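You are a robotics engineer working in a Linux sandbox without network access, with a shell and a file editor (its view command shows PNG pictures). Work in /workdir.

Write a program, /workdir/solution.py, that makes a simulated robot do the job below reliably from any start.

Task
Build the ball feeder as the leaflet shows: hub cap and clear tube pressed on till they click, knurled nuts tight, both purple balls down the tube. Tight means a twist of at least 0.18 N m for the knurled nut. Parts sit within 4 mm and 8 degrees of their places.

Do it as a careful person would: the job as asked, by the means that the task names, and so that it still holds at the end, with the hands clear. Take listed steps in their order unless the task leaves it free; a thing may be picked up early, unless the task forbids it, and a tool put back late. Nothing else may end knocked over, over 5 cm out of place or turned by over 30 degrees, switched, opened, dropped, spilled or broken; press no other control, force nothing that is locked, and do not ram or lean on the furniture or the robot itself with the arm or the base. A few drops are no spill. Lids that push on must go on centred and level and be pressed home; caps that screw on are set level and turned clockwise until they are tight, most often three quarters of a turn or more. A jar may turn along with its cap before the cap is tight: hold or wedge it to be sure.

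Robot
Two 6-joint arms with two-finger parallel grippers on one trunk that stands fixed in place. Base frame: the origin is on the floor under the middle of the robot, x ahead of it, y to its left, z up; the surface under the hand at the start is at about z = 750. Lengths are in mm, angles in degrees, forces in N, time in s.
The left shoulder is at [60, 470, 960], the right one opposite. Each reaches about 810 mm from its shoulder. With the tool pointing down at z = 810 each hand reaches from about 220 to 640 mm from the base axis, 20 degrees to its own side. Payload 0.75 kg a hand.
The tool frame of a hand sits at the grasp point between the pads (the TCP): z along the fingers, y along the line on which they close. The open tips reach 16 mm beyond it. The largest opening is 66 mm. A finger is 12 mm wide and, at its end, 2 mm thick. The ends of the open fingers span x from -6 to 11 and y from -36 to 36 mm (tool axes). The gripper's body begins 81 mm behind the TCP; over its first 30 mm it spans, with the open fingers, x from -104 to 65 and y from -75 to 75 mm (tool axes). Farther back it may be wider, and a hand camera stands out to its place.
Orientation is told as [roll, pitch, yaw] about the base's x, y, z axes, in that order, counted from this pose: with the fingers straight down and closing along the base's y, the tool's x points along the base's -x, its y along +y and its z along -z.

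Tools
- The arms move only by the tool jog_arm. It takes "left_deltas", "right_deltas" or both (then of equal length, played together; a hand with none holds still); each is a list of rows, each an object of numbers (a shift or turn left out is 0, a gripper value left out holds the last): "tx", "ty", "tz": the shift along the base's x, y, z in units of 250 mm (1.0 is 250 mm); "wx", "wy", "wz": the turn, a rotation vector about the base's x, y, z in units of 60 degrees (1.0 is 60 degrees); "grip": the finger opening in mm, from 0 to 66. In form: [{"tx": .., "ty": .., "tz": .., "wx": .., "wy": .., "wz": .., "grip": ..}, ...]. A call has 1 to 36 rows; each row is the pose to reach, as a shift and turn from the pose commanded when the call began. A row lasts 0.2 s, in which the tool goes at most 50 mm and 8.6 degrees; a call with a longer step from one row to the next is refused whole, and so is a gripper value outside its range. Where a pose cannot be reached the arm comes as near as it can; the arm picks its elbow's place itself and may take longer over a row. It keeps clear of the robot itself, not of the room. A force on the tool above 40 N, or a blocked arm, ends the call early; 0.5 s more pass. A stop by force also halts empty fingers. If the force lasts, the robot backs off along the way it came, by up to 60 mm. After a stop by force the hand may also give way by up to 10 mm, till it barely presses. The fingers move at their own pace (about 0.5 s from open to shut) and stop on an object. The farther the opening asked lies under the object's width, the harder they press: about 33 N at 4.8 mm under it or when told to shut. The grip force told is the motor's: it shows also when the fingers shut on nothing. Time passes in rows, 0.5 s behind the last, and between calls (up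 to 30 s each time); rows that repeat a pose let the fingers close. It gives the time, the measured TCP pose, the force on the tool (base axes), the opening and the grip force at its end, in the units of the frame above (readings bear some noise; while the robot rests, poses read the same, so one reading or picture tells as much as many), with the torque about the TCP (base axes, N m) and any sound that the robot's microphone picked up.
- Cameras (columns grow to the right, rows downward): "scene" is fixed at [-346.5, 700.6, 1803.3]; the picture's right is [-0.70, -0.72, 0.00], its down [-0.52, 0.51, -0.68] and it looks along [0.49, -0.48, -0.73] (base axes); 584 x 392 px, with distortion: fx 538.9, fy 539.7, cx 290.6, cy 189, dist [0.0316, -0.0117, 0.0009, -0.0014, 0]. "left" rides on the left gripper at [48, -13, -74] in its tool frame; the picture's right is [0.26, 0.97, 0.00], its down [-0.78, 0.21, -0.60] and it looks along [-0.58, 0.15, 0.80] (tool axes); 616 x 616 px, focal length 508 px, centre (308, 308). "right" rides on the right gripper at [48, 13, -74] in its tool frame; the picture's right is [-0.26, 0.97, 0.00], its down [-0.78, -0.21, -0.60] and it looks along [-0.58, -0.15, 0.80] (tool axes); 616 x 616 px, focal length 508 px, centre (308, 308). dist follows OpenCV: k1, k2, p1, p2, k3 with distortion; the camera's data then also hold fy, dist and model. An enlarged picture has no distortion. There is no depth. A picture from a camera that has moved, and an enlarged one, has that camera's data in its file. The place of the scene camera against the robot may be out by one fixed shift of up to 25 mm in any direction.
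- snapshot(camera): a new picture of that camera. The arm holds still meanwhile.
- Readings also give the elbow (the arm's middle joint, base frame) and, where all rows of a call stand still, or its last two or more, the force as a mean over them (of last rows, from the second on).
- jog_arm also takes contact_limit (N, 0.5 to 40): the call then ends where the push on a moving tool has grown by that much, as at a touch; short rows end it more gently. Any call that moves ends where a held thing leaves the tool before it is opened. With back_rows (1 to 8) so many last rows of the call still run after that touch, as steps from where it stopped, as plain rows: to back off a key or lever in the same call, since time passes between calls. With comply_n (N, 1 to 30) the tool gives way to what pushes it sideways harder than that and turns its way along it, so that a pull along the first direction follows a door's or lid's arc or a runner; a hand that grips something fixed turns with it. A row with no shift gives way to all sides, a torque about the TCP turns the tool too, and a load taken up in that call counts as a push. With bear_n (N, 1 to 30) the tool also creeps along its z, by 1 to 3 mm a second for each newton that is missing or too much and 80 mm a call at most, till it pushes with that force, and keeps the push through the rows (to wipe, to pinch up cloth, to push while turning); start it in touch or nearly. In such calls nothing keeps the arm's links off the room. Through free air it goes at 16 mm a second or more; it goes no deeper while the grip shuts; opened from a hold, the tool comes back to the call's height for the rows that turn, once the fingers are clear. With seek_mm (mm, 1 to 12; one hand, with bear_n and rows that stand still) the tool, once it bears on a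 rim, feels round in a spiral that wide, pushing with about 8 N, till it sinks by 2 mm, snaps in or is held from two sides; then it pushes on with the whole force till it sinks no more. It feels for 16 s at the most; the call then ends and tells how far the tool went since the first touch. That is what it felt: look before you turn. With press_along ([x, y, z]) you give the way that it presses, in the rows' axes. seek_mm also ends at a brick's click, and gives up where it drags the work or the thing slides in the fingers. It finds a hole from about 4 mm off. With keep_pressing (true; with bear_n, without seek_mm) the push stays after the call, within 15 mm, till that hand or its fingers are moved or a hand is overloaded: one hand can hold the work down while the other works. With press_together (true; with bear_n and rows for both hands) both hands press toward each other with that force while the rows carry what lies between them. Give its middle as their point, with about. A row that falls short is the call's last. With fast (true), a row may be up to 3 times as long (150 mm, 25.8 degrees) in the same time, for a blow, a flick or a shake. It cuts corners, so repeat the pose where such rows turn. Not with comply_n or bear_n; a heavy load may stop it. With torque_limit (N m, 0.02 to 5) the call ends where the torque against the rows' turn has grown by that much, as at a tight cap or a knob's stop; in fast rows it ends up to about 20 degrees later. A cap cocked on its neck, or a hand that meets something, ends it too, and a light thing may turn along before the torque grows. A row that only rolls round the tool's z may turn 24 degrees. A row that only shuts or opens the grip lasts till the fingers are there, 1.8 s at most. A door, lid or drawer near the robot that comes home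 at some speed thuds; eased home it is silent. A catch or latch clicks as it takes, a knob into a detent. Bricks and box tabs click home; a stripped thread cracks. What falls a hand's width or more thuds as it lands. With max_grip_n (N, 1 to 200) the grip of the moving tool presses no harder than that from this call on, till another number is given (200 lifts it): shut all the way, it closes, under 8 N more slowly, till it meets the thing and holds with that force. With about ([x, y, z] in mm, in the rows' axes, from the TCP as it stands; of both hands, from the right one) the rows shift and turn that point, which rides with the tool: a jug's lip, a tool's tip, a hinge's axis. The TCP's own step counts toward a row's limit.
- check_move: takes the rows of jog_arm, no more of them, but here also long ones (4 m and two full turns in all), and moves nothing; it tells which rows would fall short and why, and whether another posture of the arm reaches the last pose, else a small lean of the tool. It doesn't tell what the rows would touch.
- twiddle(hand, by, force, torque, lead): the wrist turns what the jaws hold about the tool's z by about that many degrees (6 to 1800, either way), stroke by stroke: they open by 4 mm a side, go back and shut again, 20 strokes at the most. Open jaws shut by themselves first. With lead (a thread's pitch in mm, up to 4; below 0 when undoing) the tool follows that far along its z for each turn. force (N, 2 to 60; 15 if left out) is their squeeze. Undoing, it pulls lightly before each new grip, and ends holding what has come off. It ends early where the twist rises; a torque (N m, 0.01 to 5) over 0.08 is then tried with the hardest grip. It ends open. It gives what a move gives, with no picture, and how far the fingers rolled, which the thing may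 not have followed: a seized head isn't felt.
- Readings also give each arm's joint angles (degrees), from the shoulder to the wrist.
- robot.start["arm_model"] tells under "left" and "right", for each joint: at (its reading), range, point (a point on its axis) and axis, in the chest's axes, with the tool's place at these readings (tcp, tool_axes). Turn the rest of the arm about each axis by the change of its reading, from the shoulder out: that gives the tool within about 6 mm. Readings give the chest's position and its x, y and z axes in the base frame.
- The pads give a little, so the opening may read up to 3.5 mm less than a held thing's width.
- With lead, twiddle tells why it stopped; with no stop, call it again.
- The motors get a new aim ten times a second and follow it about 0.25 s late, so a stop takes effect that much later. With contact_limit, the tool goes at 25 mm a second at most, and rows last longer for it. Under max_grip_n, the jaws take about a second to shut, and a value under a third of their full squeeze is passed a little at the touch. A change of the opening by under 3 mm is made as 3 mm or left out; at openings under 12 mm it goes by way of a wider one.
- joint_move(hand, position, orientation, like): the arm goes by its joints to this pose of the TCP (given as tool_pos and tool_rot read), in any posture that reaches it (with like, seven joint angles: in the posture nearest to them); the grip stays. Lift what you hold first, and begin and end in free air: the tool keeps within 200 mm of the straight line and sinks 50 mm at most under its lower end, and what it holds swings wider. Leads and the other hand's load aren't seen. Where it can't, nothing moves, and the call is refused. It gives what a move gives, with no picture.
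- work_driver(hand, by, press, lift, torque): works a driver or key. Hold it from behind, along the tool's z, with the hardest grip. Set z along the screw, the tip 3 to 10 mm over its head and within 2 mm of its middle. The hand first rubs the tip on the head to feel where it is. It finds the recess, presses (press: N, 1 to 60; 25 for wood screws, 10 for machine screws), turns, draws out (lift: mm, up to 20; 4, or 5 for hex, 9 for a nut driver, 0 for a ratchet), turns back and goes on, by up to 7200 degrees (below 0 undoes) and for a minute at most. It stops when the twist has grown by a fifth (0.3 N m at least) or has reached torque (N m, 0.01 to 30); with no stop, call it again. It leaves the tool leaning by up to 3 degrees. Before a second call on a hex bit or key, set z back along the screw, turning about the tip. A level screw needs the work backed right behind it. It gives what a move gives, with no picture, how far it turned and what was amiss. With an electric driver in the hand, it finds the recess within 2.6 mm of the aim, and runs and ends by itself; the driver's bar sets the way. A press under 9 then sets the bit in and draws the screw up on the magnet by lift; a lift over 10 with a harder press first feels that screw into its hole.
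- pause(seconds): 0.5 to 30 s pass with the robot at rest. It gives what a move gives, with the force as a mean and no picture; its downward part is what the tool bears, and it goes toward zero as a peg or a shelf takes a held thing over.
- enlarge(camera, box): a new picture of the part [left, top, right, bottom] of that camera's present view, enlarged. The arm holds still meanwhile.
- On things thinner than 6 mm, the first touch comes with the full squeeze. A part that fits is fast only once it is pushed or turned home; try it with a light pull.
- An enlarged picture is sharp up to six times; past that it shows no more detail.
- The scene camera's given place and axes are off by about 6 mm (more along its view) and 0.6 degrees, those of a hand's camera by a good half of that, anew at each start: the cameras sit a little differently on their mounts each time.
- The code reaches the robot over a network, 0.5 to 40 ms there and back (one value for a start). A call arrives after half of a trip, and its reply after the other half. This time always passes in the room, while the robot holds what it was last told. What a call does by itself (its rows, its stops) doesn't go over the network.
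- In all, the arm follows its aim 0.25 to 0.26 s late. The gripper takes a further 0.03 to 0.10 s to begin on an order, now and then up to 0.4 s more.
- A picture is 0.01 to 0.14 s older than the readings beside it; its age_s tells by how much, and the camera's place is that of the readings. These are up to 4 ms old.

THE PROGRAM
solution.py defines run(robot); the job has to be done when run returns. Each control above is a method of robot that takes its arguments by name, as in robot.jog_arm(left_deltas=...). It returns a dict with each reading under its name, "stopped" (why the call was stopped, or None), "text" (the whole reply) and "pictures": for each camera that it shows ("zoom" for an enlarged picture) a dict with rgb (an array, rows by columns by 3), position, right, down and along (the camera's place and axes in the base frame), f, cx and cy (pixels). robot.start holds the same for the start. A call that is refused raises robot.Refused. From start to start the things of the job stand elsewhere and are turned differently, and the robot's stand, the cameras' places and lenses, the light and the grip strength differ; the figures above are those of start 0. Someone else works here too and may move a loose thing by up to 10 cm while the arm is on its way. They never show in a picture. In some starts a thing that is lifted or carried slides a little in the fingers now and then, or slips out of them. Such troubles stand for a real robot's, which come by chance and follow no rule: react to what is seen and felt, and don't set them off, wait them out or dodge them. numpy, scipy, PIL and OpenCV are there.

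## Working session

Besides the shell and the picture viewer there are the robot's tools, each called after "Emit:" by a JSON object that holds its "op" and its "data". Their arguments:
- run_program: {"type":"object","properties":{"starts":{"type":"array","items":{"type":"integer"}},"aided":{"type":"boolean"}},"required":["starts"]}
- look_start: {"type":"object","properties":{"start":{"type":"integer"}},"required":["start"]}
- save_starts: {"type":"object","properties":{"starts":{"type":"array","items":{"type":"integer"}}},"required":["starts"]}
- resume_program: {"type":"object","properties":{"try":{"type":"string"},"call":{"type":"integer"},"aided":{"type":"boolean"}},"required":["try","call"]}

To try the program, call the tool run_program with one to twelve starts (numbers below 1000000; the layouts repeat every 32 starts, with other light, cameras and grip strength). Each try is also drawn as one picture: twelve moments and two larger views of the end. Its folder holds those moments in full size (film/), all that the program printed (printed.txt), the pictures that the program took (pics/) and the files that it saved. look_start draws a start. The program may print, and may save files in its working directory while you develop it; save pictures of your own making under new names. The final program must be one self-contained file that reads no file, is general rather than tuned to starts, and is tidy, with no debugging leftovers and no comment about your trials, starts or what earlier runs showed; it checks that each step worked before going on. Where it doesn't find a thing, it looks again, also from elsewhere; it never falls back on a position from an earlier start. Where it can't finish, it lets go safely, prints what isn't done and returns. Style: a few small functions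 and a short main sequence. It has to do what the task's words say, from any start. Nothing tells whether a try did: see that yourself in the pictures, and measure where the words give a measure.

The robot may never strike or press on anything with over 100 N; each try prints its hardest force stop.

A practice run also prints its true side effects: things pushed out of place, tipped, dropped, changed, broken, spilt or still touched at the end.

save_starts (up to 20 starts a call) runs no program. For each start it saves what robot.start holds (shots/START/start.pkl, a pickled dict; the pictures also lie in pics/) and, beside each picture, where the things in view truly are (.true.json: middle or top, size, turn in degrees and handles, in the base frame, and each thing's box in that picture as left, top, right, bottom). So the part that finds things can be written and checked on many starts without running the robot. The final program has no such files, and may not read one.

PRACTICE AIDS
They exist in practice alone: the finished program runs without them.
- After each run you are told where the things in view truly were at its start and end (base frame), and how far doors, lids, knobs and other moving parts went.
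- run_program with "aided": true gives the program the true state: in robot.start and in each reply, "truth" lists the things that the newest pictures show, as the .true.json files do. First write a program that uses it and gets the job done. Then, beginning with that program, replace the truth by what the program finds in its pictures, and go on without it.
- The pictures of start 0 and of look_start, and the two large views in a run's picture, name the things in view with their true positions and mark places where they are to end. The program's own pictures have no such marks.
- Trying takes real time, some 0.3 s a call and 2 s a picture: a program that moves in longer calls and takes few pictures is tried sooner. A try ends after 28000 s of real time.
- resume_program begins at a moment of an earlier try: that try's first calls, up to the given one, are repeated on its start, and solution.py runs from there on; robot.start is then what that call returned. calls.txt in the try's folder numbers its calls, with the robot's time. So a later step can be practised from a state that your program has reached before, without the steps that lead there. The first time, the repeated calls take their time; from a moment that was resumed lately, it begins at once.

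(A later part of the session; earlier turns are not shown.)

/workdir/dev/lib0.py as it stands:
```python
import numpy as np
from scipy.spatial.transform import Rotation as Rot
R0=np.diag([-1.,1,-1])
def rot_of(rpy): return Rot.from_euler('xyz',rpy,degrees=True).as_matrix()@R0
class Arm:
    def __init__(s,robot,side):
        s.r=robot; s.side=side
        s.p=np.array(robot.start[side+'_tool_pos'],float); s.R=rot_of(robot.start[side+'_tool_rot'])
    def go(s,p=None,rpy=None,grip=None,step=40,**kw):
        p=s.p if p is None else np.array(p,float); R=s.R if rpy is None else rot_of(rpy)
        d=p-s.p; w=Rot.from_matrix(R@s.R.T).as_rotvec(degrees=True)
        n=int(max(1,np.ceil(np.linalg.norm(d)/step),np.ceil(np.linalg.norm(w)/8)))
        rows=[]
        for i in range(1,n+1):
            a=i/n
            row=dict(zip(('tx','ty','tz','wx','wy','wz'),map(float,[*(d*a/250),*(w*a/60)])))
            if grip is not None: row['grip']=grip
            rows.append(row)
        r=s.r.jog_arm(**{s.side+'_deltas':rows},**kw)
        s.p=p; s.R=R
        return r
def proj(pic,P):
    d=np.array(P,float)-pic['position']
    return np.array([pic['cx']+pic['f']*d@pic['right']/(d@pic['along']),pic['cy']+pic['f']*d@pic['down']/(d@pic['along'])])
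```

Emit:
{"op": "run_program", "data": {"starts": [0]}}

```text
start 0: the program ran to its end; ended at 7 s after 25 calls; force stops 0; side effects: none; picture: runs/003_start0/film.png
truly, at the start (base frame, mm): servo middle [247.0, 243.0, 795.0], turned 115.0 degrees; ball chute middle [246.0, 1.0, 771.0], turned 82.0 degrees; shelf plate middle [425.0, -160.0, 767.0], turned -90.0 degrees; pocket wheel middle [386.0, 371.0, 772.0], turned 42.0 degrees; tube bridge middle [340.0, -287.0, 771.0], turned -9.0 degrees; purple ball middle [252.0, 109.0, 766.0], turned -154.0 degrees; purple ball middle [226.0, 319.0, 766.0], turned -16.0 degrees; knurled nut middle [258.0, -81.0, 764.0], turned 32.0 degrees; knurled nut middle [371.0, -153.0, 764.0], turned -88.0 degrees; hub cap middle [358.0, -48.0, 764.0], turned -9.0 degrees; clear tube middle [321.0, 200.0, 770.0], turned 77.0 degrees; feeder base middle [390.0, 60.0, 807.0], turned -90.0 degrees; green work board middle [340.0, 60.0, 757.0], turned -90.0 degrees; ball feeder leaflet middle [572.0, 30.0, 883.0], turned -90.0 degrees; craft stick middle [495.0, -350.0, 751.0], turned -78.0 degrees; green ball middle [539.0, -437.0, 769.0], turned 90.0 degrees
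truly, at the end (base frame, mm): ball chute middle [246.0, 1.0, 771.0], turned 82.0 degrees; shelf plate middle [425.0, -160.0, 767.0], turned -90.0 degrees; pocket wheel middle [386.0, 371.0, 772.0], turned 42.0 degrees; tube bridge middle [340.0, -287.0, 771.0], turned -9.0 degrees; purple ball middle [252.0, 109.0, 766.0], turned -154.0 degrees; knurled nut middle [258.0, -81.0, 764.0], turned 32.0 degrees; knurled nut middle [371.0, -153.0, 764.0], turned -88.0 degrees; clear tube middle [321.0, 200.0, 770.0], turned 77.0 degrees; feeder base middle [390.0, 60.0, 807.0], turned -90.0 degrees; craft stick middle [495.0, -350.0, 751.0], turned -78.0 degrees; green work board middle [340.0, 60.0, 757.0], turned -90.0 degrees; ball feeder leaflet middle [572.0, 30.0, 883.0], turned -90.0 degrees; green ball middle [539.0, -437.0, 769.0], turned 90.0 degrees; yellow ball middle [532.0, -456.0, 769.0], turned -90.0 degrees; ball dish middle [545.0, -450.0, 768.0], turned -90.0 degrees; blue ball middle [558.0, -445.0, 769.0], turned 90.0 degrees
time_s: 3.2
left_tool_pos: [300.4, 168.8, 1058.3]
left_tool_rot: [0.5, -29.2, -15.5]
left_contact_force: [1.9, -3.9, 1.9]
left_ft_torque: [0.07, 0.07, 0.0]
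left_finger_gap: 66.0
left_grasp_force: 0.1
left_joint angles: [62.2, -8.4, 0.0, 104.7, -23.4, 65.1, 53.2]
left_elbow: [66.9, 456.9, 1265.0]
right_tool_pos: [331.7, -296.6, 1031.1]
right_tool_rot: [-0.8, 1.0, 0.2]
right_contact_force: [2.8, 0.9
time_s: 4.7
left_tool_pos: [298.0, 34.0, 1059.0]
left_tool_rot: [0.1, -29.6, -15.9]
left_contact_force: [-1.0, 3.1, -1.8]
left_ft_torque: [-0.07, 0.05, -0.03]
left_finger_gap: 66.0
left_grasp_force: 0.0
left_joint angles: [70.7, 14.7, 0.0, 75.7, -25.0, 73.2, 58.7]
left_elbow: [103.9, 343.9, 1235.0]
right_tool_pos: [331.6, -296.8, 1031.1]
right_tool_rot: [-0.8, 1.0, 0.2]
right_contact_force: [2.2, 
time_s: 6.4
left_tool_pos: [300.7, -79.1, 1056.8]
left_tool_rot: [0.0, -29.8, -15.7]
left_contact_force: [-0.3, 2.1, -0.1]
left_ft_torque: [-0.11, 0.01, -0.07]
left_finger_gap: 66.0
left_grasp_force: 0.1
left_joint angles: [74.5, 50.7, 0.0, 14.3, -25.3, 97.6, 51.5]
left_elbow: [132.1, 210.1, 1104.0]
left hand out of reach, approached as far as the arm can: row 4 (row 4: the arm is stretched; short
```

```bash
cd /workdir; cat > dev/mont.py <<'E'
import sys
from PIL import Image, ImageDraw
# usage: mont.py out cols size rot files...
out,cols,size,rot=sys.argv[1],int(sys.argv[2]),int(sys.argv[3]),int(sys.argv[4]); fs=sys.argv[5:]
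rows=(len(fs)+cols-1)//cols
im=Image.new('RGB',(cols*size,rows*size))
for i,f in enumerate(fs):
    a=Image.open(f).convert('RGB').rotate(rot); k=size/max(a.size); a=a.resize((int(a.size[0]*k),int(a.size[1]*k)),Image.LANCZOS)
    ImageDraw.Draw(a).text((3,3),f.split('/')[-1][:-4],fill=(255,0,255))
    im.paste(a,((i%cols)*size,(i//cols)*size))
im.save(out)
E
p=runs/003_start0/pics; ls $p | grep png | tr '\n' ' '; python3 dev/mont.py tmp/a.png 3 450 180 $p/003_left.png $p/011_left.png $p/019_left.png
```

```text
000_left.png 000_right.png 000_scene.png 003_left.png 004_zoom.png 005_zoom.png 006_zoom.png 007_zoom.png 008_zoom.png 009_zoom.png 011_left.png 012_zoom.png 013_zoom.png 014_zoom.png 015_zoom.png 016_zoom.png 017_zoom.png 020_left.png 021_zoom.png 022_zoom.png 023_zoom.png 024_zoom.png 025_zoom.png 026_zoom.png Traceback (most recent call last):
  File "/workdir/dev/mont.py", line 8, in <module>
    a=Image.open(f).convert('RGB').rotate(rot); k=size/max(a.size); a=a.resize((int(a.size[0]*k),int(a.size[1]*k)),Image.LANCZOS)
      ~~~~~~~~~~^^^
    fp = builtins.open(filename, "rb")
FileNotFoundError: [Errno 2] No such file or directory: 'runs/003_start0/pics/019_left.png'
```

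View /workdir/tmp/a.png

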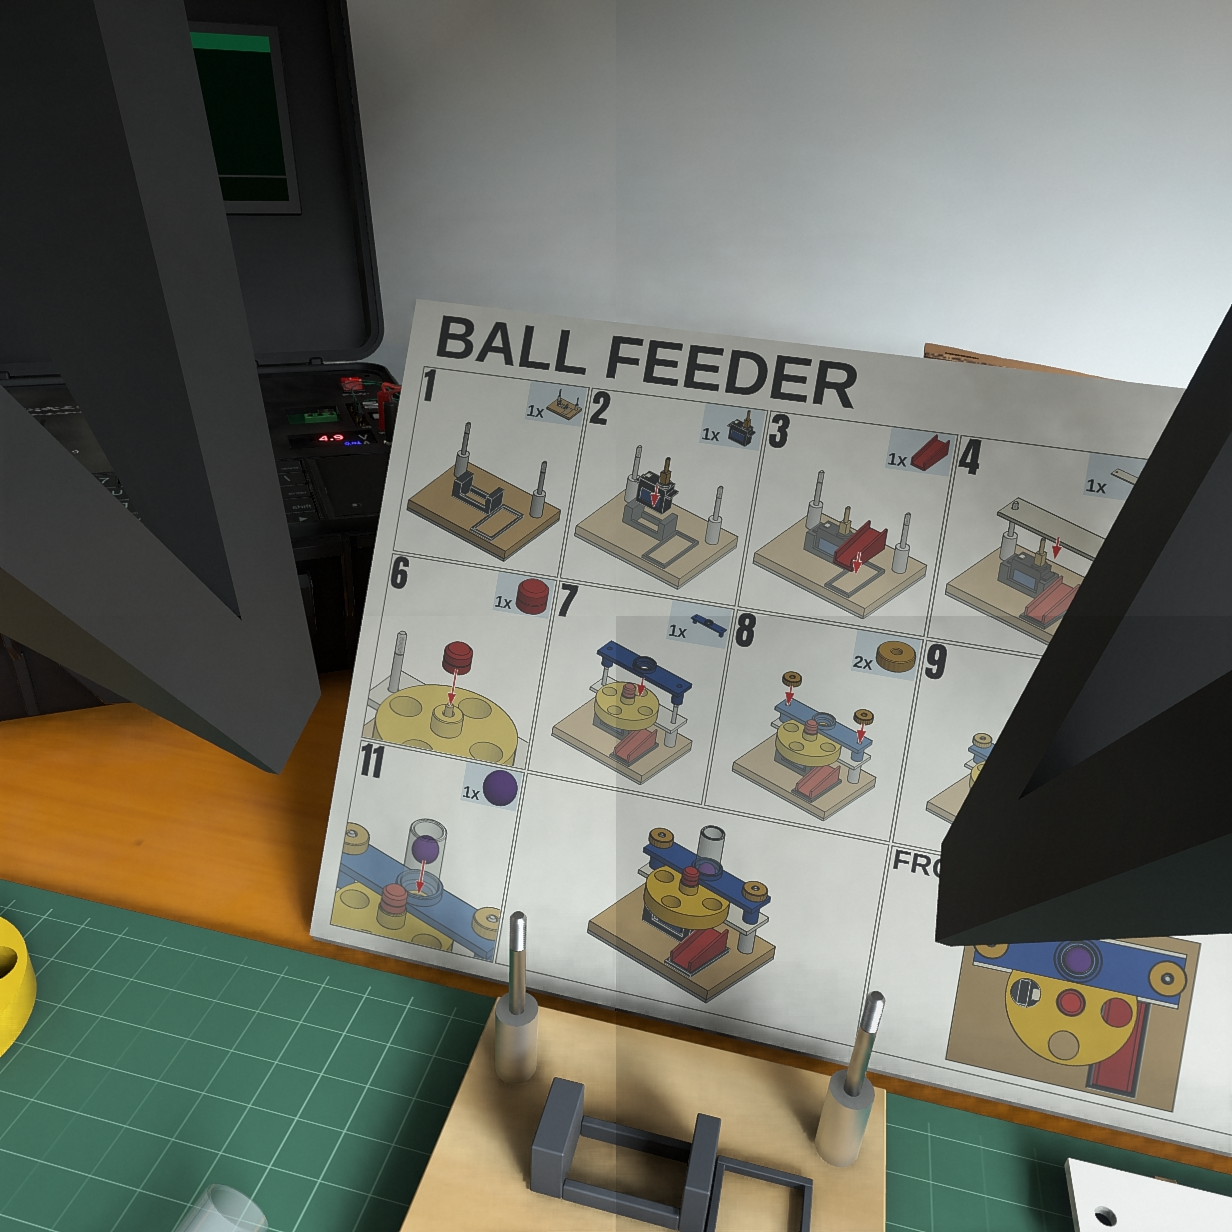

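```bash
cd /workdir; p=runs/003_start0/pics; python3 dev/mont.py tmp/a.png 3 616 180 $p/017_zoom.png $p/016_zoom.png $p/024_zoom.png  $p/015_zoom.png $p/014_zoom.png $p/023_zoom.png $p/013_zoom.png $p/012_zoom.png $p/021_zoom.png
```

```text
(no output)
```

View /workdir/tmp/a.png

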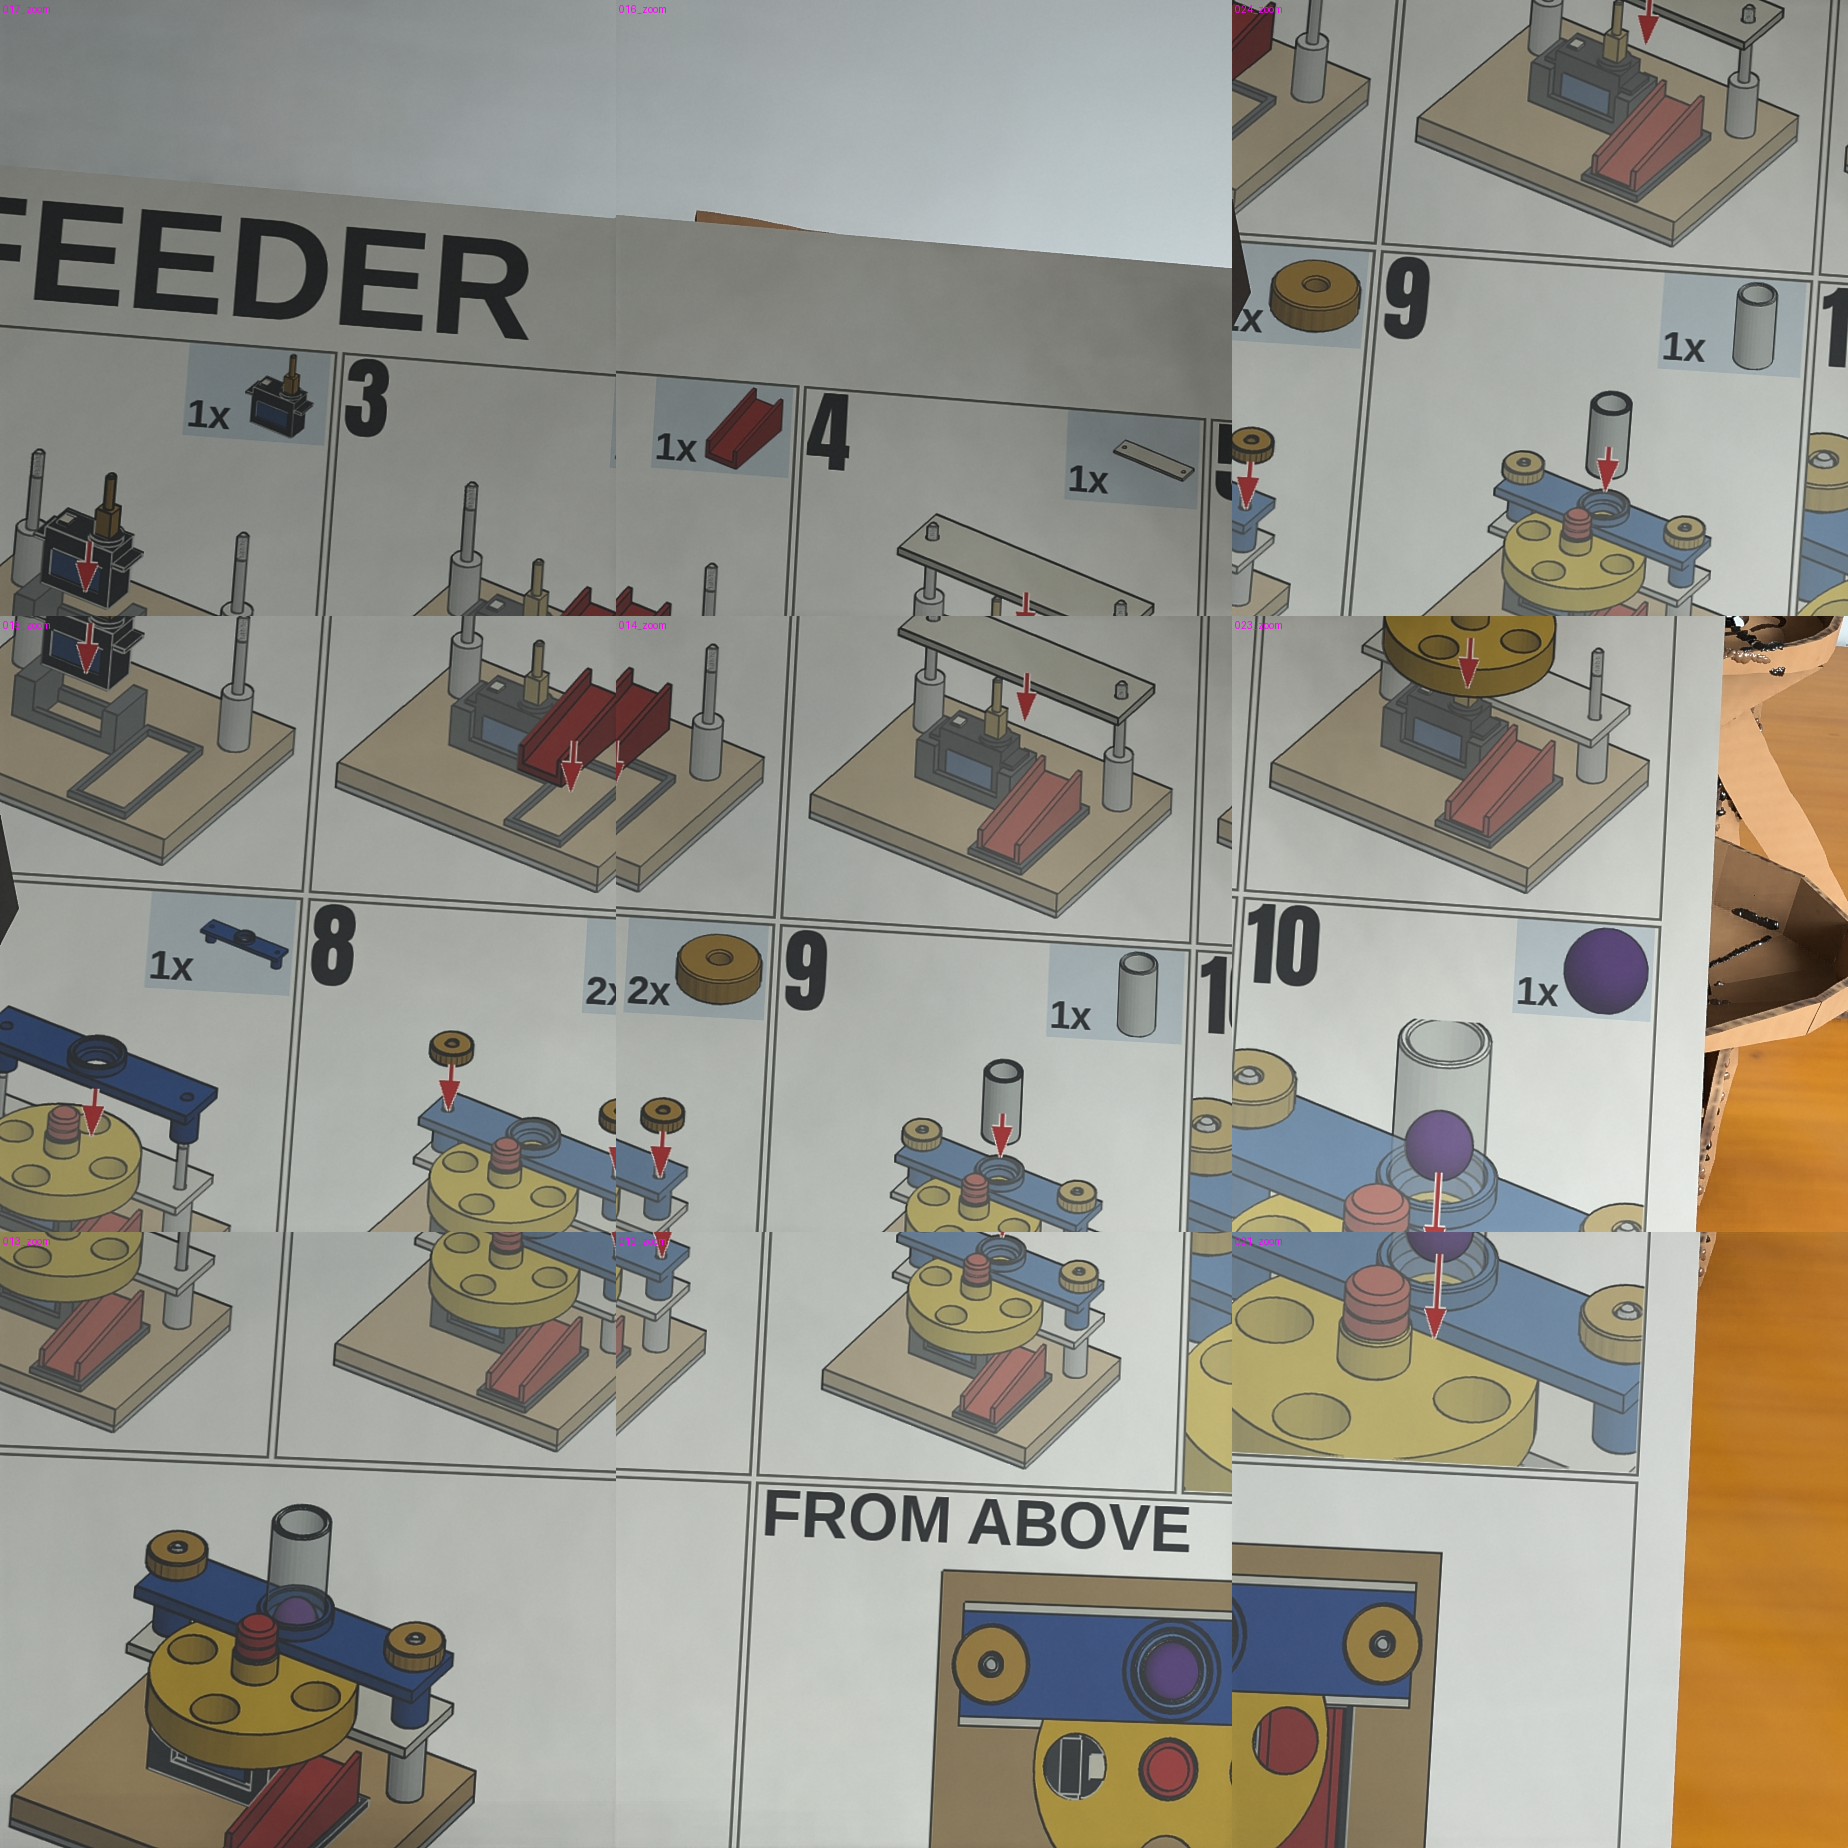

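```bash
cd /workdir; cat > dev/lay.py <<'E'
import json,sys
def things(s):
    T={}
    for c in ('scene','left','right'):
        d=json.load(open(f'/workdir/shots/{s}/pics/000_{c}.true.json'))
        for t in d['things']: T[(t['name'],tuple(t['centre']))]=t
    return list(T.values())
if __name__=='__main__':
  for s in range(16):
    T=things(s); b=[t for t in T if t['name']=='feeder base'][0]; bx,by=b['centre'][:2]
    o=f"{s} base {bx:.0f},{by:.0f},{b['yaw']:.0f} z{b['foot_top_z'][0]:.0f}|"
    for n,k in (('servo','sv'),('ball chute','ch'),('shelf plate','sh'),('pocket wheel','wh'),('hub cap','cap'),('tube bridge','br'),('knurled nut','n'),('clear tube','tu'),('purple ball','b')):
        for t in T:
            if t['name']==n:
                o+=f" {k}({t['centre'][0]-bx:.0f},{t['centre'][1]-by:.0f}"+(f",{t['yaw']:.0f}" if k in('sv','ch','sh','br','tu') else '')+(f",t{t['tilt']}" if t['tilt'] not in(0,) and (k!='tu' or t['tilt']!=90) else '')+(f",z{t['foot_top_z'][0]:.0f}" if t['foot_top_z'][0]!=757 and k!='sh' else '')+')'
    print(o)
E
python3 dev/lay.py; python3 dev/mont.py tmp/a.png 3 584 0 shots/{1,2,3,5,6,7}/pics/000_scene.png; python3 -c "
from PIL import Image
a=Image.open('/workdir/tmp/a.png'); b=Image.new('RGB',(1752,784)); b.paste(a.crop((0,0,1752,392)),(0,0)); b.paste(a.crop((0,584,1752,976)),(0,392)); b.save('/workdir/tmp/a.png')"
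```

```text
0 base 390,60,-90 z757| sv(-143,183,115) ch(-144,-59,82) sh(35,-220,-90) wh(-4,311) cap(-32,-108) br(-50,-347,-9,t3,z749) n(-132,-141) n(-19,-213) tu(-69,140,77) b(-138,49) b(-164,259)
1 base 440,-90,-90 z757| sv(-110,31,-156) ch(-44,232,-2) sh(35,-220,-90) wh(-1,355,t7,z748) cap(-116,77) br(-38,-220,-90) n(-170,-64) n(-132,-115) tu(-166,-197,67) b(-118,290,z765) b(-1,223)
2 base 440,60,-90 z757| sv(-16,163,153) ch(-119,156,81) sh(35,-220,-90) wh(-9,317) cap(-122,-168) br(-81,-339,-81,t3,z750) n(-120,41) n(-147,-226) tu(-32,-186,3) b(-96,-58)
3 base 490,10,-90 z757| sv(20,145,-90) ch(-154,-10,-151) sh(35,-220,-90) wh(0,298) cap(-31,194) br(-52,-261,81) n(-168,-144) n(-159,-250) tu(-123,83,-7) b(-35,135) b(-171,168)
4 base 440,60,-90 z757| sv(-171,104,79) ch(-24,136,168) sh(35,-220,-90) wh(10,350,t7,z748) cap(-103,-249) br(-166,-170,-85) n(-149,-47) n(-33,-298) tu(-57,-113,13) b(-140,44) b(60,121)
5 base 490,10,-90 z757| sv(-106,-9,-55) ch(-105,-163,-21) sh(35,-220,-90) wh(26,303) cap(-169,-18) br(-38,-220,-90) n(-163,-252) n(-56,-338) tu(-138,-309,-5) b(-158,169) b(10,158)
6 base 540,-40,-90 z757| sv(-108,322,169) ch(-117,85,-20) sh(35,-220,-90) wh(-1,223) cap(-183,41,t36,z748) br(-38,-220,-90) n(-37,108) n(-174,-28) tu(-89,151,35) b(-141,154) b(11,352,z750)
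7 base 390,-140,-90 z757| sv(-20,115,176) ch(-43,-170,-76) sh(35,-220,-90) wh(33,323) cap(-129,-316) br(-47,-335,104,t3,z750) n(-174,-299) n(-47,-120) tu(-123,116,-28) b(-90,-31) b(-150,303)
8 base 390,60,-90 z757| sv(20,145,-90) ch(-56,152,-13) sh(35,-220,-90) wh(2,315) cap(-161,262) br(-38,-220,-90) n(-166,-219) n(-107,-129) tu(-161,34,-3) b(32,239) b(52,181)
9 base 390,60,-90 z757| sv(35,178,-105) ch(-43,134,-163) sh(35,-220,-90) wh(-40,355,t7,z749) cap(-134,85) br(-47,-233,-101) n(-161,-133) n(-114,-158) tu(-114,194,51) b(-97,90) b(-96,27)
10 base 540,-90,-90 z757| sv(32,147,-5) ch(-71,181,-133) sh(35,-220,-90) wh(26,300) cap(-142,358,t90,z748) br(-63,-174,-48) n(-169,-272) n(-77,-332) tu(-161,-25,2) b(-155,295) b(-56,247)
11 base 390,10,-90 z757| sv(-167,275,-91) ch(-135,155,152) sh(35,-220,-90) wh(-5,316) cap(-6,125) br(-87,-201,-176) n(-113,-301) n(-22,-323) tu(-160,-325,-20) b(-122,319) b(44,123)
12 base 390,-40,-90 z757| sv(-31,388,-14,t90,z750) ch(-136,166,179) sh(35,-220,-90) wh(0,260) cap(-22,129) br(-38,-220,-90) n(-168,-111) n(-169,-29) tu(-93,68,24) b(37,351,z750) b(31,159)
13 base 440,-90,-90 z757| sv(33,178,-63) ch(-111,0,73) sh(35,-220,-90) wh(17,291) cap(-162,116) br(-38,-220,-90) n(-104,-73) n(-101,-130) tu(-159,-125,-9) b(-157,75) b(-153,303)
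14 base 390,10,-90 z757| sv(-20,120,29) ch(-142,105,-22) sh(35,-220,-90) wh(-25,279) cap(-163,354,t93,z746) br(-38,-220,-90) n(-138,-142) n(-153,-203) tu(26,-327,-9,t89,z753) b(-117,2) b(-149,218)
15 base 390,-140,-90 z757| sv(3,186,26) ch(-107,160,91) sh(35,-220,-90) wh(25,279) cap(-174,92) br(-133,-82,-87) n(-115,33) n(-14,-117) tu(-134,-279,13) b(-116,339)
```

View /workdir/tmp/a.png

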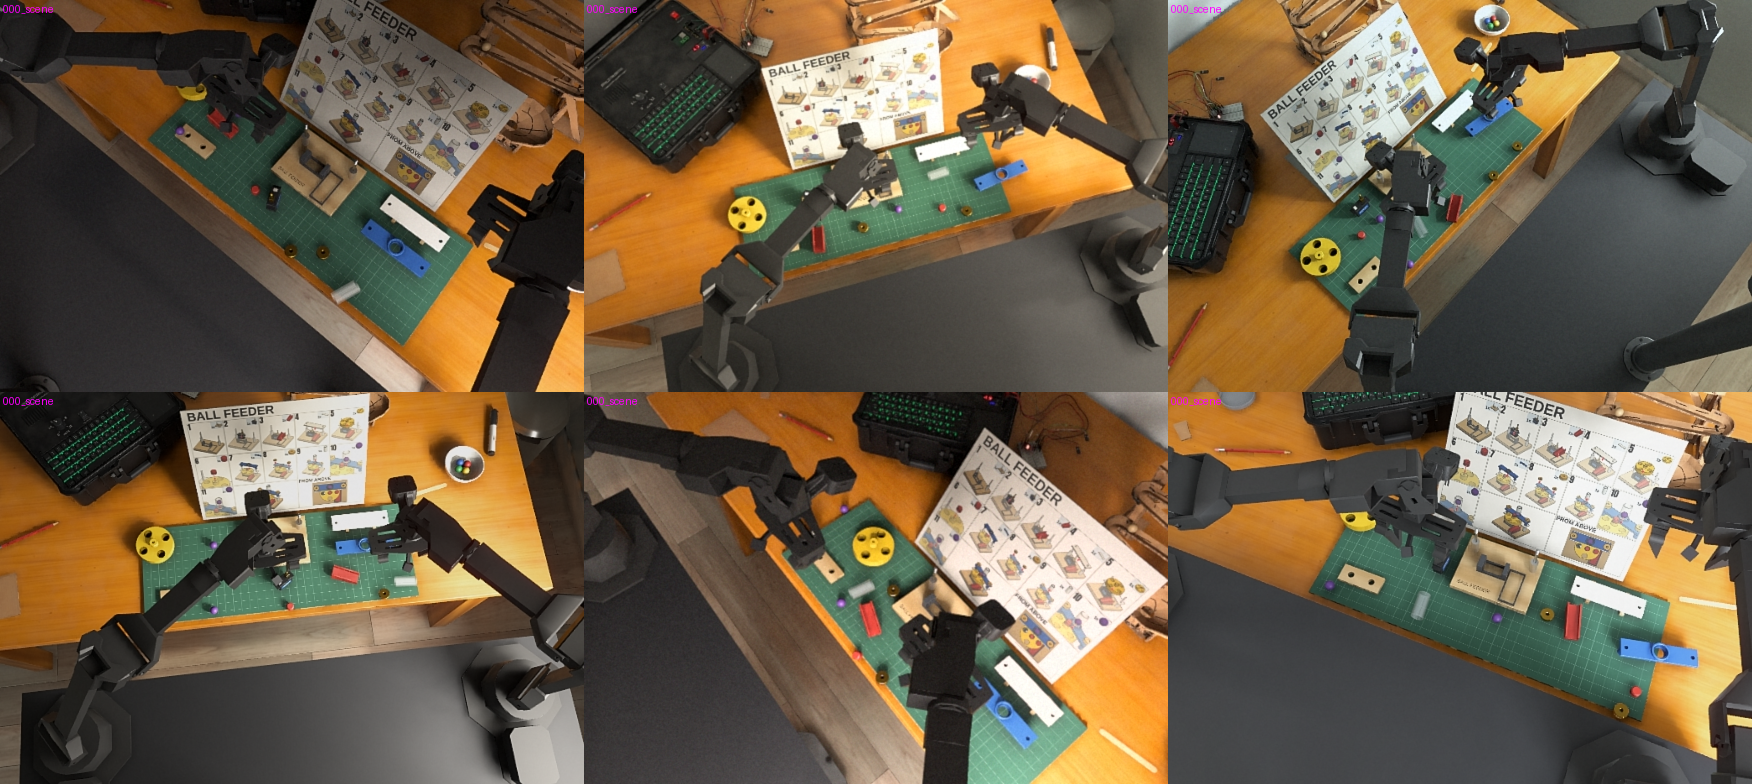

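```bash
cd /workdir; python3 - <<'E'
import pickle,numpy as np,sys
sys.path.insert(0,'dev')
from lib0 import *
np.set_printoptions(precision=3,suppress=True,linewidth=200)
for s in range(16):
    d=pickle.load(open(f'shots/{s}/start.pkl','rb'))
    o=f"{s} "
    for h in('left','right'):
        p=d['pictures'][h]; R=rot_of(d[h+'_tool_rot']); 
        o+=f"{h[0]} {p['rgb'].shape[:2]} f{p['f']} {p['cx']},{p['cy']} {p.get('dist','')} c{np.round(R.T@(p['position']-d[h+'_tool_pos']),1)} a{R.T@p['along']} sh{d['arm_model'][h]['point'][1]} "
    p=d['pictures']['scene']
    print(o,'\n    ',d['chest position'],d['left_tool_pos'],d['right_tool_pos'],p['rgb'].shape,p['f'],p['position'],p.get('dist'),p.get('model'))
E
```

```text
0 l (616, 616) f507.5 308.0,308.0  c[ 48.4 -12.7 -74.6] a[-0.576  0.153  0.803] sh[60.0, 470.0, 0.0] r (616, 616) f507.5 308.0,308.0  c[ 48.5  12.9 -74.2] a[-0.577 -0.152  0.802] sh[60.0, -470.0, 0.0]  
     [-0.1, -0.0, 960.0] [318.6, 153.1, 1035.9] [326.2, -134.5, 1022.3] (392, 584, 3) 538.9 [-346.5  700.6 1803.3] [ 0.032 -0.012  0.001 -0.001  0.   ] radial
1 l (616, 616) f507.5 308.0,308.0  c[ 48.7 -12.5 -74.7] a[-0.576  0.151  0.803] sh[60.0, 470.0, 0.0] r (616, 616) f507.5 308.0,308.0  c[ 48.4  12.6 -74.3] a[-0.575 -0.154  0.803] sh[60.0, -470.0, 0.0]  
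     [0.0, 0.0, 959.8] [351.8, 15.1, 972.0] [394.4, -427.9, 1064.9] (392, 584, 3) 488.9 [  94.1 -296.3 1726.5] [ 0.032 -0.012  0.001 -0.001  0.   ] radial
2 l (616, 616) f507.5 308.0,308.0  c[ 48.9 -12.9 -75.1] a[-0.577  0.152  0.803] sh[60.0, 470.0, 0.0] r (616, 616) f507.5 308.0,308.0  c[ 48.2  12.9 -74.5] a[-0.576 -0.153  0.803] sh[60.0, -470.0, 0.0]  
     [0.0, -0.2, 960.1] [339.3, 94.6, 973.5] [369.9, -193.3, 1027.7] (392, 584, 3) 538.9 [ -46.   162.  2096.3] [ 0.032 -0.012  0.001 -0.001  0.   ] radial
3 l (616, 616) f507.5 308.0,308.0  c[ 48.2 -12.9 -74.7] a[-0.576  0.151  0.803] sh[60.0, 470.0, 0.0] r (616, 616) f507.5 308.0,308.0  c[ 48.5  13.  -74. ] a[-0.576 -0.154  0.803] sh[60.0, -470.0, 0.0]  
     [0.2, -0.1, 960.0] [337.4, 99.6, 973.8] [371.0, -189.2, 1002.5] (392, 584, 3) 538.9 [  -3.9  334.2 2038.3] [ 0.032 -0.012  0.001 -0.001  0.   ] radial
4 l (616, 616) f507.5 308.0,308.0  c[ 48.9 -12.5 -75.1] a[-0.577  0.151  0.803] sh[60.0, 470.0, 0.0] r (616, 616) f507.5 308.0,308.0  c[ 48.5  12.7 -74.4] a[-0.577 -0.154  0.802] sh[60.0, -470.0, 0.0]  
     [0.0, 0.0, 959.8] [325.5, 136.3, 1022.5] [365.1, -202.3, 1027.1] (392, 584, 3) 482.3 [ 106.4  304.5 1767.1] [ 0.032 -0.012  0.001 -0.001  0.   ] radial
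5 l (616, 616) f507.5 308.0,308.0  c[ 48.2 -12.8 -74.5] a[-0.577  0.154  0.802] sh[60.0, 470.0, 0.0] r (616, 616) f507.5 308.0,308.0  c[ 48.9  12.8 -74.2] a[-0.579 -0.153  0.801] sh[60.0, -470.0, 0.0]  
     [0.0, 0.1, 960.1] [350.5, 34.9, 1016.2] [345.1, -234.9, 1022.3] (392, 584, 3) 538.9 [  43.4   19.7 2076.6] [ 0.032 -0.012  0.001 -0.001  0.   ] radial
6 l (616, 616) f507.5 308.0,308.0  c[ 48.4 -12.4 -74.4] a[-0.576  0.151  0.803] sh[60.0, 470.0, 0.0] r (616, 616) f507.5 308.0,308.0  c[ 48.6  12.7 -74.3] a[-0.576 -0.153  0.803] sh[60.0, -470.0, 0.0]  
     [0.0, -0.1, 960.1] [331.0, 122.7, 1047.7] [379.9, -171.9, 974.4] (392, 584, 3) 496.1 [ 181.1 -282.4 1723.4] [ 0.032 -0.012  0.001 -0.001  0.   ] radial
7 l (616, 616) f507.5 308.0,308.0  c[ 48.6 -12.9 -74.6] a[-0.577  0.153  0.802] sh[60.0, 470.0, 0.0] r (616, 616) f507.5 308.0,308.0  c[ 48.6  12.8 -74.6] a[-0.577 -0.152  0.802] sh[60.0, -470.0, 0.0]  
     [0.0, -0.0, 960.0] [286.2, -23.1, 972.8] [369.6, -403.2, 1066.4] (392, 584, 3) 527.2 [ -99.2 -250.4 1733.9] [ 0.032 -0.012  0.001 -0.001  0.   ] radial
8 l (616, 616) f507.5 308.0,308.0  c[ 48.4 -12.7 -74.9] a[-0.577  0.152  0.803] sh[60.0, 470.0, 0.0] r (616, 616) f507.5 308.0,308.0  c[ 48.5  13.1 -74.1] a[-0.577 -0.152  0.802] sh[60.0, -470.0, 0.0]  
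     [0.1, 0.1, 959.9] [402.4, 249.2, 1021.6] [340.5, -91.9, 1038.6] (392, 584, 3) 538.9 [  -2.5  -97.5 1717.2] [ 0.032 -0.012  0.001 -0.001  0.   ] radial
9 l (616, 616) f507.5 308.0,308.0  c[ 48.9 -12.8 -74.6] a[-0.577  0.15   0.803] sh[60.0, 470.0, 0.0] r (616, 616) f507.5 308.0,308.0  c[ 48.3  12.8 -74.4] a[-0.578 -0.154  0.801] sh[60.0, -470.0, 0.0]  
     [0.1, -0.0, 960.0] [310.7, 169.0, 1060.5] [337.6, -99.9, 1000.0] (392, 584, 3) 538.9 [-200.8 -447.1 1400.5] [ 0.032 -0.012  0.001 -0.001  0.   ] radial
10 l (616, 616) f507.5 308.0,308.0  c[ 48.2 -12.7 -74.8] a[-0.578  0.155  0.801] sh[60.0, 470.0, 0.0] r (616, 616) f507.5 308.0,308.0  c[ 48.5  12.8 -74.3] a[-0.579 -0.151  0.801] sh[60.0, -470.0, 0.0]  
     [-0.0, 0.1, 959.9] [344.4, 73.8, 1003.8] [392.8, -373.1, 1010.2] (392, 584, 3) 409.8 [ 161.8 -252.5 1702. ] [ 0.032 -0.012  0.001 -0.001  0.   ] radial
11 l (616, 616) f507.5 308.0,308.0  c[ 48.9 -12.5 -74.8] a[-0.576  0.152  0.803] sh[60.0, 470.0, 0.0] r (616, 616) f507.5 308.0,308.0  c[ 48.5  12.6 -74.1] a[-0.577 -0.153  0.802] sh[60.0, -470.0, 0.0]  
     [0.0, -0.0, 960.2] [343.8, 76.7, 1017.6] [322.6, -265.9, 1103.1] (392, 584, 3) 538.9 [ -75.6   68.3 2095.3] [ 0.032 -0.012  0.001 -0.001  0.   ] radial
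12 l (616, 616) f507.5 308.0,308.0  c[ 48.5 -12.8 -74.8] a[-0.576  0.151  0.803] sh[60.0, 470.0, 0.0] r (616, 616) f507.5 308.0,308.0  c[ 48.7  13.1 -74.2] a[-0.576 -0.154  0.803] sh[60.0, -470.0, 0.0]  
     [-0.0, 0.2, 959.9] [336.7, 105.0, 1045.7] [323.8, -140.0, 1026.4] (392, 584, 3) 538.9 [-118.7 -155.6 2104.6] [ 0.032 -0.012  0.001 -0.001  0.   ] radial
13 l (616, 616) f507.5 308.0,308.0  c[ 48.7 -12.7 -74.7] a[-0.576  0.155  0.803] sh[60.0, 470.0, 0.0] r (616, 616) f507.5 308.0,308.0  c[ 48.5  12.6 -74.2] a[-0.577 -0.151  0.803] sh[60.0, -470.0, 0.0]  
     [0.1, 0.1, 960.0] [350.9, 24.1, 972.4] [340.3, -242.4, 1077.8] (392, 584, 3) 538.9 [-268.7  914.7 2079.8] [ 0.032 -0.012  0.001 -0.001  0.   ] radial
14 l (616, 616) f507.5 308.0,308.0  c[ 48.5 -13.1 -75.2] a[-0.576  0.152  0.803] sh[60.0, 470.0, 0.0] r (616, 616) f507.5 308.0,308.0  c[ 48.9  12.8 -74. ] a[-0.577 -0.154  0.802] sh[60.0, -470.0, 0.0]  
     [-0.0, 0.1, 960.0] [339.0, 95.9, 973.3] [428.4, -353.6, 1014.6] (392, 584, 3) 538.9 [ -75.2  157.1 2097.5] [ 0.032 -0.012  0.001 -0.001  0.   ] radial
15 l (616, 616) f507.5 308.0,308.0  c[ 48.6 -13.  -74.8] a[-0.576  0.152  0.803] sh[60.0, 470.0, 0.0] r (616, 616) f507.5 308.0,308.0  c[ 48.7  13.  -74.3] a[-0.576 -0.154  0.803] sh[60.0, -470.0, 0.0]  
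     [-0.0, -0.0, 959.9] [285.0, -31.5, 971.7] [305.8, -379.9, 1085.3] (392, 584, 3) 486.3 [  16.6  -21.  1791.2] [ 0.032 -0.012  0.001 -0.001  0.   ] radial
```

```bash
cd /workdir; cat > dev/lib0.py <<'E'
import numpy as np, pickle
from scipy.spatial.transform import Rotation as Rot
R0=np.diag([-1.,1,-1])
def rot_of(rpy): return Rot.from_euler('xyz',rpy,degrees=True).as_matrix()@R0
def tool(yaw,pitch,roll=0): return Rot.from_euler('ZYX',[yaw,pitch,roll],degrees=True).as_matrix()@R0
LOG=[]
class Arm:
    def __init__(s,robot,side):
        s.r=robot; s.side=side; s.read(robot.start)
    def read(s,r):
        s.last=r; s.p=np.array(r[s.side+'_tool_pos'],float); s.R=rot_of(r[s.side+'_tool_rot']); s.q=r[s.side+'_joint angles']
    def go(s,p=None,R=None,grip=None,step=40,hold=0,**kw):
        p=s.p if p is None else np.array(p,float); R=s.R if R is None else R
        d=p-s.p; w=Rot.from_matrix(R@s.R.T).as_rotvec(degrees=True)
        n=int(max(1,np.ceil(np.linalg.norm(d)/step),np.ceil(np.linalg.norm(w)/8)))
        rows=[]
        for i in list(range(1,n+1))+[n]*hold:
            a=i/n
            row=dict(zip(('tx','ty','tz','wx','wy','wz'),map(float,[*(d*a/250),*(w*a/60)])))
            if grip is not None: row['grip']=grip
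            rows.append(row)
        r=s.r.jog_arm(**{s.side+'_deltas':rows},**kw)
        s.read(r)
        if r['stopped']: print('STOP',r['stopped'])
        return r
    def snap(s,box=None,tag=''):
        r=s.r.snapshot(camera=s.side) if box is None else s.r.enlarge(camera=s.side,box=box)
        pic=r['pictures'][s.side if box is None else 'zoom']
        LOG.append(dict(side=s.side,pic=pic,p=s.p,R=s.R,q=s.q,tag=tag,box=box,gap=s.last[s.side+'_finger_gap']))
        return pic
    def aim(s,P,dist,yaw,pitch):
        R=tool(yaw,pitch); sg=-1 if s.side=='left' else 1
        cam=np.array([48.5,12.8*sg,-74.5]); al=np.array([-.577,-.152*sg,.802]); dn=np.array([-.78,-.21*sg,-.6])
        d=al-0.25*dn; d/=np.linalg.norm(d)
        return np.array(P)-R@(cam+d*dist),R
def save(): pickle.dump(LOG,open('log.pkl','wb'))
def proj(pic,P):
    d=np.array(P,float)-pic['position']
    return np.array([pic['cx']+pic['f']*d@pic['right']/(d@pic['along']),pic['cy']+pic['f']*d@pic['down']/(d@pic['along'])])
E
cat dev/lib0.py > solution.py; cat >> solution.py <<'E'
import time
def run(robot):
    L=Arm(robot,'left'); R=Arm(robot,'right')
    R.go([330,-330,1030])
    def look(A,P,tag,views):
        for dist,yaw,pitch in views:
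            p,Rm=A.aim(P,dist,yaw,pitch)
            A.go(p,Rm,hold=1)
            t=time.time(); A.snap(tag=tag); t1=time.time()
            A.snap(box=[158,30,458,330],tag=tag)
            print(tag,np.round(p),np.round(A.p-p,1),A.q,round(t1-t,2),round(time.time()-t1,2))
    look(L,[390,60,790],'base',[(260,-15,0),(240,-15,25),(240,-80,10),(240,-80,-25),(240,10,-25)])
    look(L,[247,243,790],'servo',[(200,-60,-25),(200,-60,20),(190,25,-20)])
    look(L,[386,371,772],'wheel',[(200,0,20),(200,0,-25)])
    look(L,[321,200,770],'tube',[(200,-20,20),(200,-90,-15)])
    L.go([300,330,1000],tool(0,0))
    R.go([330,-200,1000])
    look(R,[390,60,790],'base',[(240,80,-20),(240,60,15)])
    look(R,[246,1,771],'chute',[(200,80,20),(200,80,-30),(200,10,-10)])
    look(R,[358,-48,764],'cap',[(180,60,-20)])
    look(R,[371,-153,764],'nut',[(180,30,-25)])
    look(R,[425,-160,767],'shelf',[(240,15,20),(240,15,-20)])
    look(R,[340,-287,771],'bridge',[(240,90,20),(240,90,-30),(220,15,-10)])
    save()
E
```

```text
(no output)
```

Emit:
{"op": "run_program", "data": {"starts": [0]}}

```text
start 0: the program ran to its end; ended at 60 s after 75 calls; force stops 0; side effects: none; picture: runs/004_start0/film.png
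truly, at the start (base frame, mm): servo middle [247.0, 243.0, 795.0], turned 115.0 degrees; ball chute middle [246.0, 1.0, 771.0], turned 82.0 degrees; shelf plate middle [425.0, -160.0, 767.0], turned -90.0 degrees; pocket wheel middle [386.0, 371.0, 772.0], turned 42.0 degrees; tube bridge middle [340.0, -287.0, 771.0], turned -9.0 degrees; purple ball middle [252.0, 109.0, 766.0], turned -154.0 degrees; purple ball middle [226.0, 319.0, 766.0], turned -16.0 degrees; knurled nut middle [258.0, -81.0, 764.0], turned 32.0 degrees; knurled nut middle [371.0, -153.0, 764.0], turned -88.0 degrees; hub cap middle [358.0, -48.0, 764.0], turned -9.0 degrees; clear tube middle [321.0, 200.0, 770.0], turned 77.0 degrees; feeder base middle [390.0, 60.0, 807.0], turned -90.0 degrees; green work board middle [340.0, 60.0, 757.0], turned -90.0 degrees; ball feeder leaflet middle [572.0, 30.0, 883.0], turned -90.0 degrees; craft stick middle [495.0, -350.0, 751.0], turned -78.0 degrees; green ball middle [539.0, -437.0, 769.0], turned 90.0 degrees
truly, at the end (base frame, mm): servo middle [247.0, 243.0, 795.0], turned 115.0 degrees; ball chute middle [246.0, 1.0, 771.0], turned 82.0 degrees; shelf plate middle [425.0, -160.0, 767.0], turned -90.0 degrees; pocket wheel middle [386.0, 371.0, 772.0], turned 42.0 degrees; tube bridge middle [340.0, -287.0, 771.0], turned -9.0 degrees; purple ball middle [252.0, 109.0, 766.0], turned -154.0 degrees; purple ball middle [226.0, 319.0, 766.0], turned -16.0 degrees; knurled nut middle [258.0, -81.0, 764.0], turned 32.0 degrees; knurled nut middle [371.0, -153.0, 764.0], turned -88.0 degrees; hub cap middle [358.0, -48.0, 764.0], turned -9.0 degrees; clear tube middle [321.0, 200.0, 770.0], turned 77.0 degrees; craft stick middle [495.0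, -350.0, 751.0], turned -78.0 degrees; green ball middle [539.0, -437.0, 769.0], turned 90.0 degrees; yellow ball middle [532.0, -456.0, 769.0], turned -90.0 degrees; ball dish middle [545.0, -450.0, 768.0], turned -90.0 degrees; blue ball middle [558.0, -445.0, 769.0], turned 90.0 degrees
truly, parts that move: alt key slides from 0 (shut) to 2 (open) mm: -0 at the start, -0 to -0 on the way, -0 at the end; fn key slides from 0 (shut) to 2 (open) mm: -0 at the start, -0 to -0 on the way, -0 at the end; ctrl key slides from 0 (shut) to 2 (open) mm: -0 at the start, -0 to -0 on the way, -0 at the end; space key slides from 0 (shut) to 2 (open) mm: -0 at the start, -0 to -0 on the way, -0 at the end; carrying handle turns from 0 (shut) to 90 (open) degrees: 0 at the start, 0 to 0 on the way, 0 at the end
base [341.  61. 956.] [-1.3  3.8  1.9] [55.4, 28.7, 0.0, 68.3, 0.3, 83.4, 40.8] 1.14 1.03
base [412.  43. 941.] [-23.2   5.6   6. ] [48.6, 57.2, 0.0, 19.9, 10.2, 115.3, 36.9] 1.27 1.24
base [377.  72. 942.] [ -1.1  -0.6 -14.3] [53.1, 42.9, 0.0, 50.1, -4.1, 98.2, -27.2] 1.7 0.96
base [363. 156. 906.] [-0.4  0.4  8.2] [38.6, 9.5, 0.0, 110.8, 24.9, 42.7, -57.2] 1.5 1.07
base [294.  33. 906.] [0.6 1.9 4.7] [71.9, 29.5, 0.0, 80.3, -27.9, 70.9, 91.0] 1.31 1.34
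servo [206. 300. 879.] [ 0.2 -4.7  3.3] [43.0, -27.2, 0.0, 156.5, 16.9, 28.4, -30.2] 1.24 1.07
servo [248. 228. 902.] [-1.6  3.8 -0.3] [53.2, 10.5, 0.0, 110.4, -2.1, 78.9, -5.9] 1.54 1.03
servo [199. 215. 877.] [ 1.8 -2.7  2.9] [74.6, 1.6, 0.0, 127.9, -23.9, 57.0, 113.8] 2.34 1.11
wheel [400. 364. 884.] [-5.9  0.2 -4.3] [14.7, 20.3, 0.0, 100.5, 5.0, 79.2, 13.1] 1.28 0.83
wheel [316. 364. 861.] [4.2 1.2 0.5] [30.8, -10.2, 0.0, 148.2, -32.4, 24.2, 58.7] 1.51 1.35
tube [332. 189. 882.] [ 1.4  1.6 -0.2] [41.9, 25.5, 0.0, 91.1, 7.5, 81.5, 19.9] 1.6 0.72
tube [314. 253. 870.] [-1.6 -3.  -2.4] [33.2, 4.0, 0.0, 126.4, 18.8, 44.4, -70.3] 1.31 0.98
base [364. -25. 914.] [ 0.7 -1.6 -2.7] [51.6, 28.6, 0.0, 79.9, 12.6, 55.6, -34.0] 1.7 1.29
base [381.  64. 943.] [ -5.5 -39.3 -13.3] [56.7, 60.4, 0.0, 15.6, 2.5, 102.6, -12.8] 2.03 1.05
chute [242.  16. 883.] [-1.7  0.3  3. ] [70.8, 57.1, 0.0, 32.6, -3.2, 109.7, -9.8] 1.35 0.97
chute [226. -74. 854.] [-1.4 -2.4 -7.5] [63.6, 13.3, 0.0, 122.9, 26.3, 18.2, -39.4] 1.29 0.92
chute [201.  -0. 875.] [ 3.3 -1.3  4.6] [77.3, 30.0, 0.0, 82.5, -12.2, 65.2, 71.9] 1.73 0.82
cap [330. -88. 844.] [-4.4 -0.4 -6.7] [53.9, 22.3, 0.0, 106.6, 5.4, 32.9, -9.9] 1.31 0.87
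nut [ 321. -177.  839.] [0.8 1.6 4.8] [53.5, 10.0, 0.0, 127.3, -28.3, 21.7, 47.7] 1.44 0.93
shelf [ 434. -147.  919.] [0.6 0.8 2.3] [38.0, 45.8, 0.0, 47.3, 7.5, 104.8, 24.0] 1.69 0.89
shelf [ 337. -173.  891.] [ 1.1 -1.  -2.6] [52.6, 8.9, 0.0, 115.6, -18.2, 41.6, 49.4] 1.17 1.04
bridge [ 330. -275.  923.] [-1.7  2.3  4.9] [43.8, 9.4, 0.0, 106.1, -12.6, 79.2, -41.6] 1.14 0.81
bridge [ 330. -396.  878.] [2.3 1.3 3.1] [-4.9, -1.3, 0.0, 134.7, 37.1, 54.9, -119.2] 2.12 0.99
bridge [ 285. -293.  892.] [-2.5 -4.8 -1.7] [41.0, -9.5, 0.0, 136.1, -6.5, 44.8, 30.4] 1.32 1.0
```

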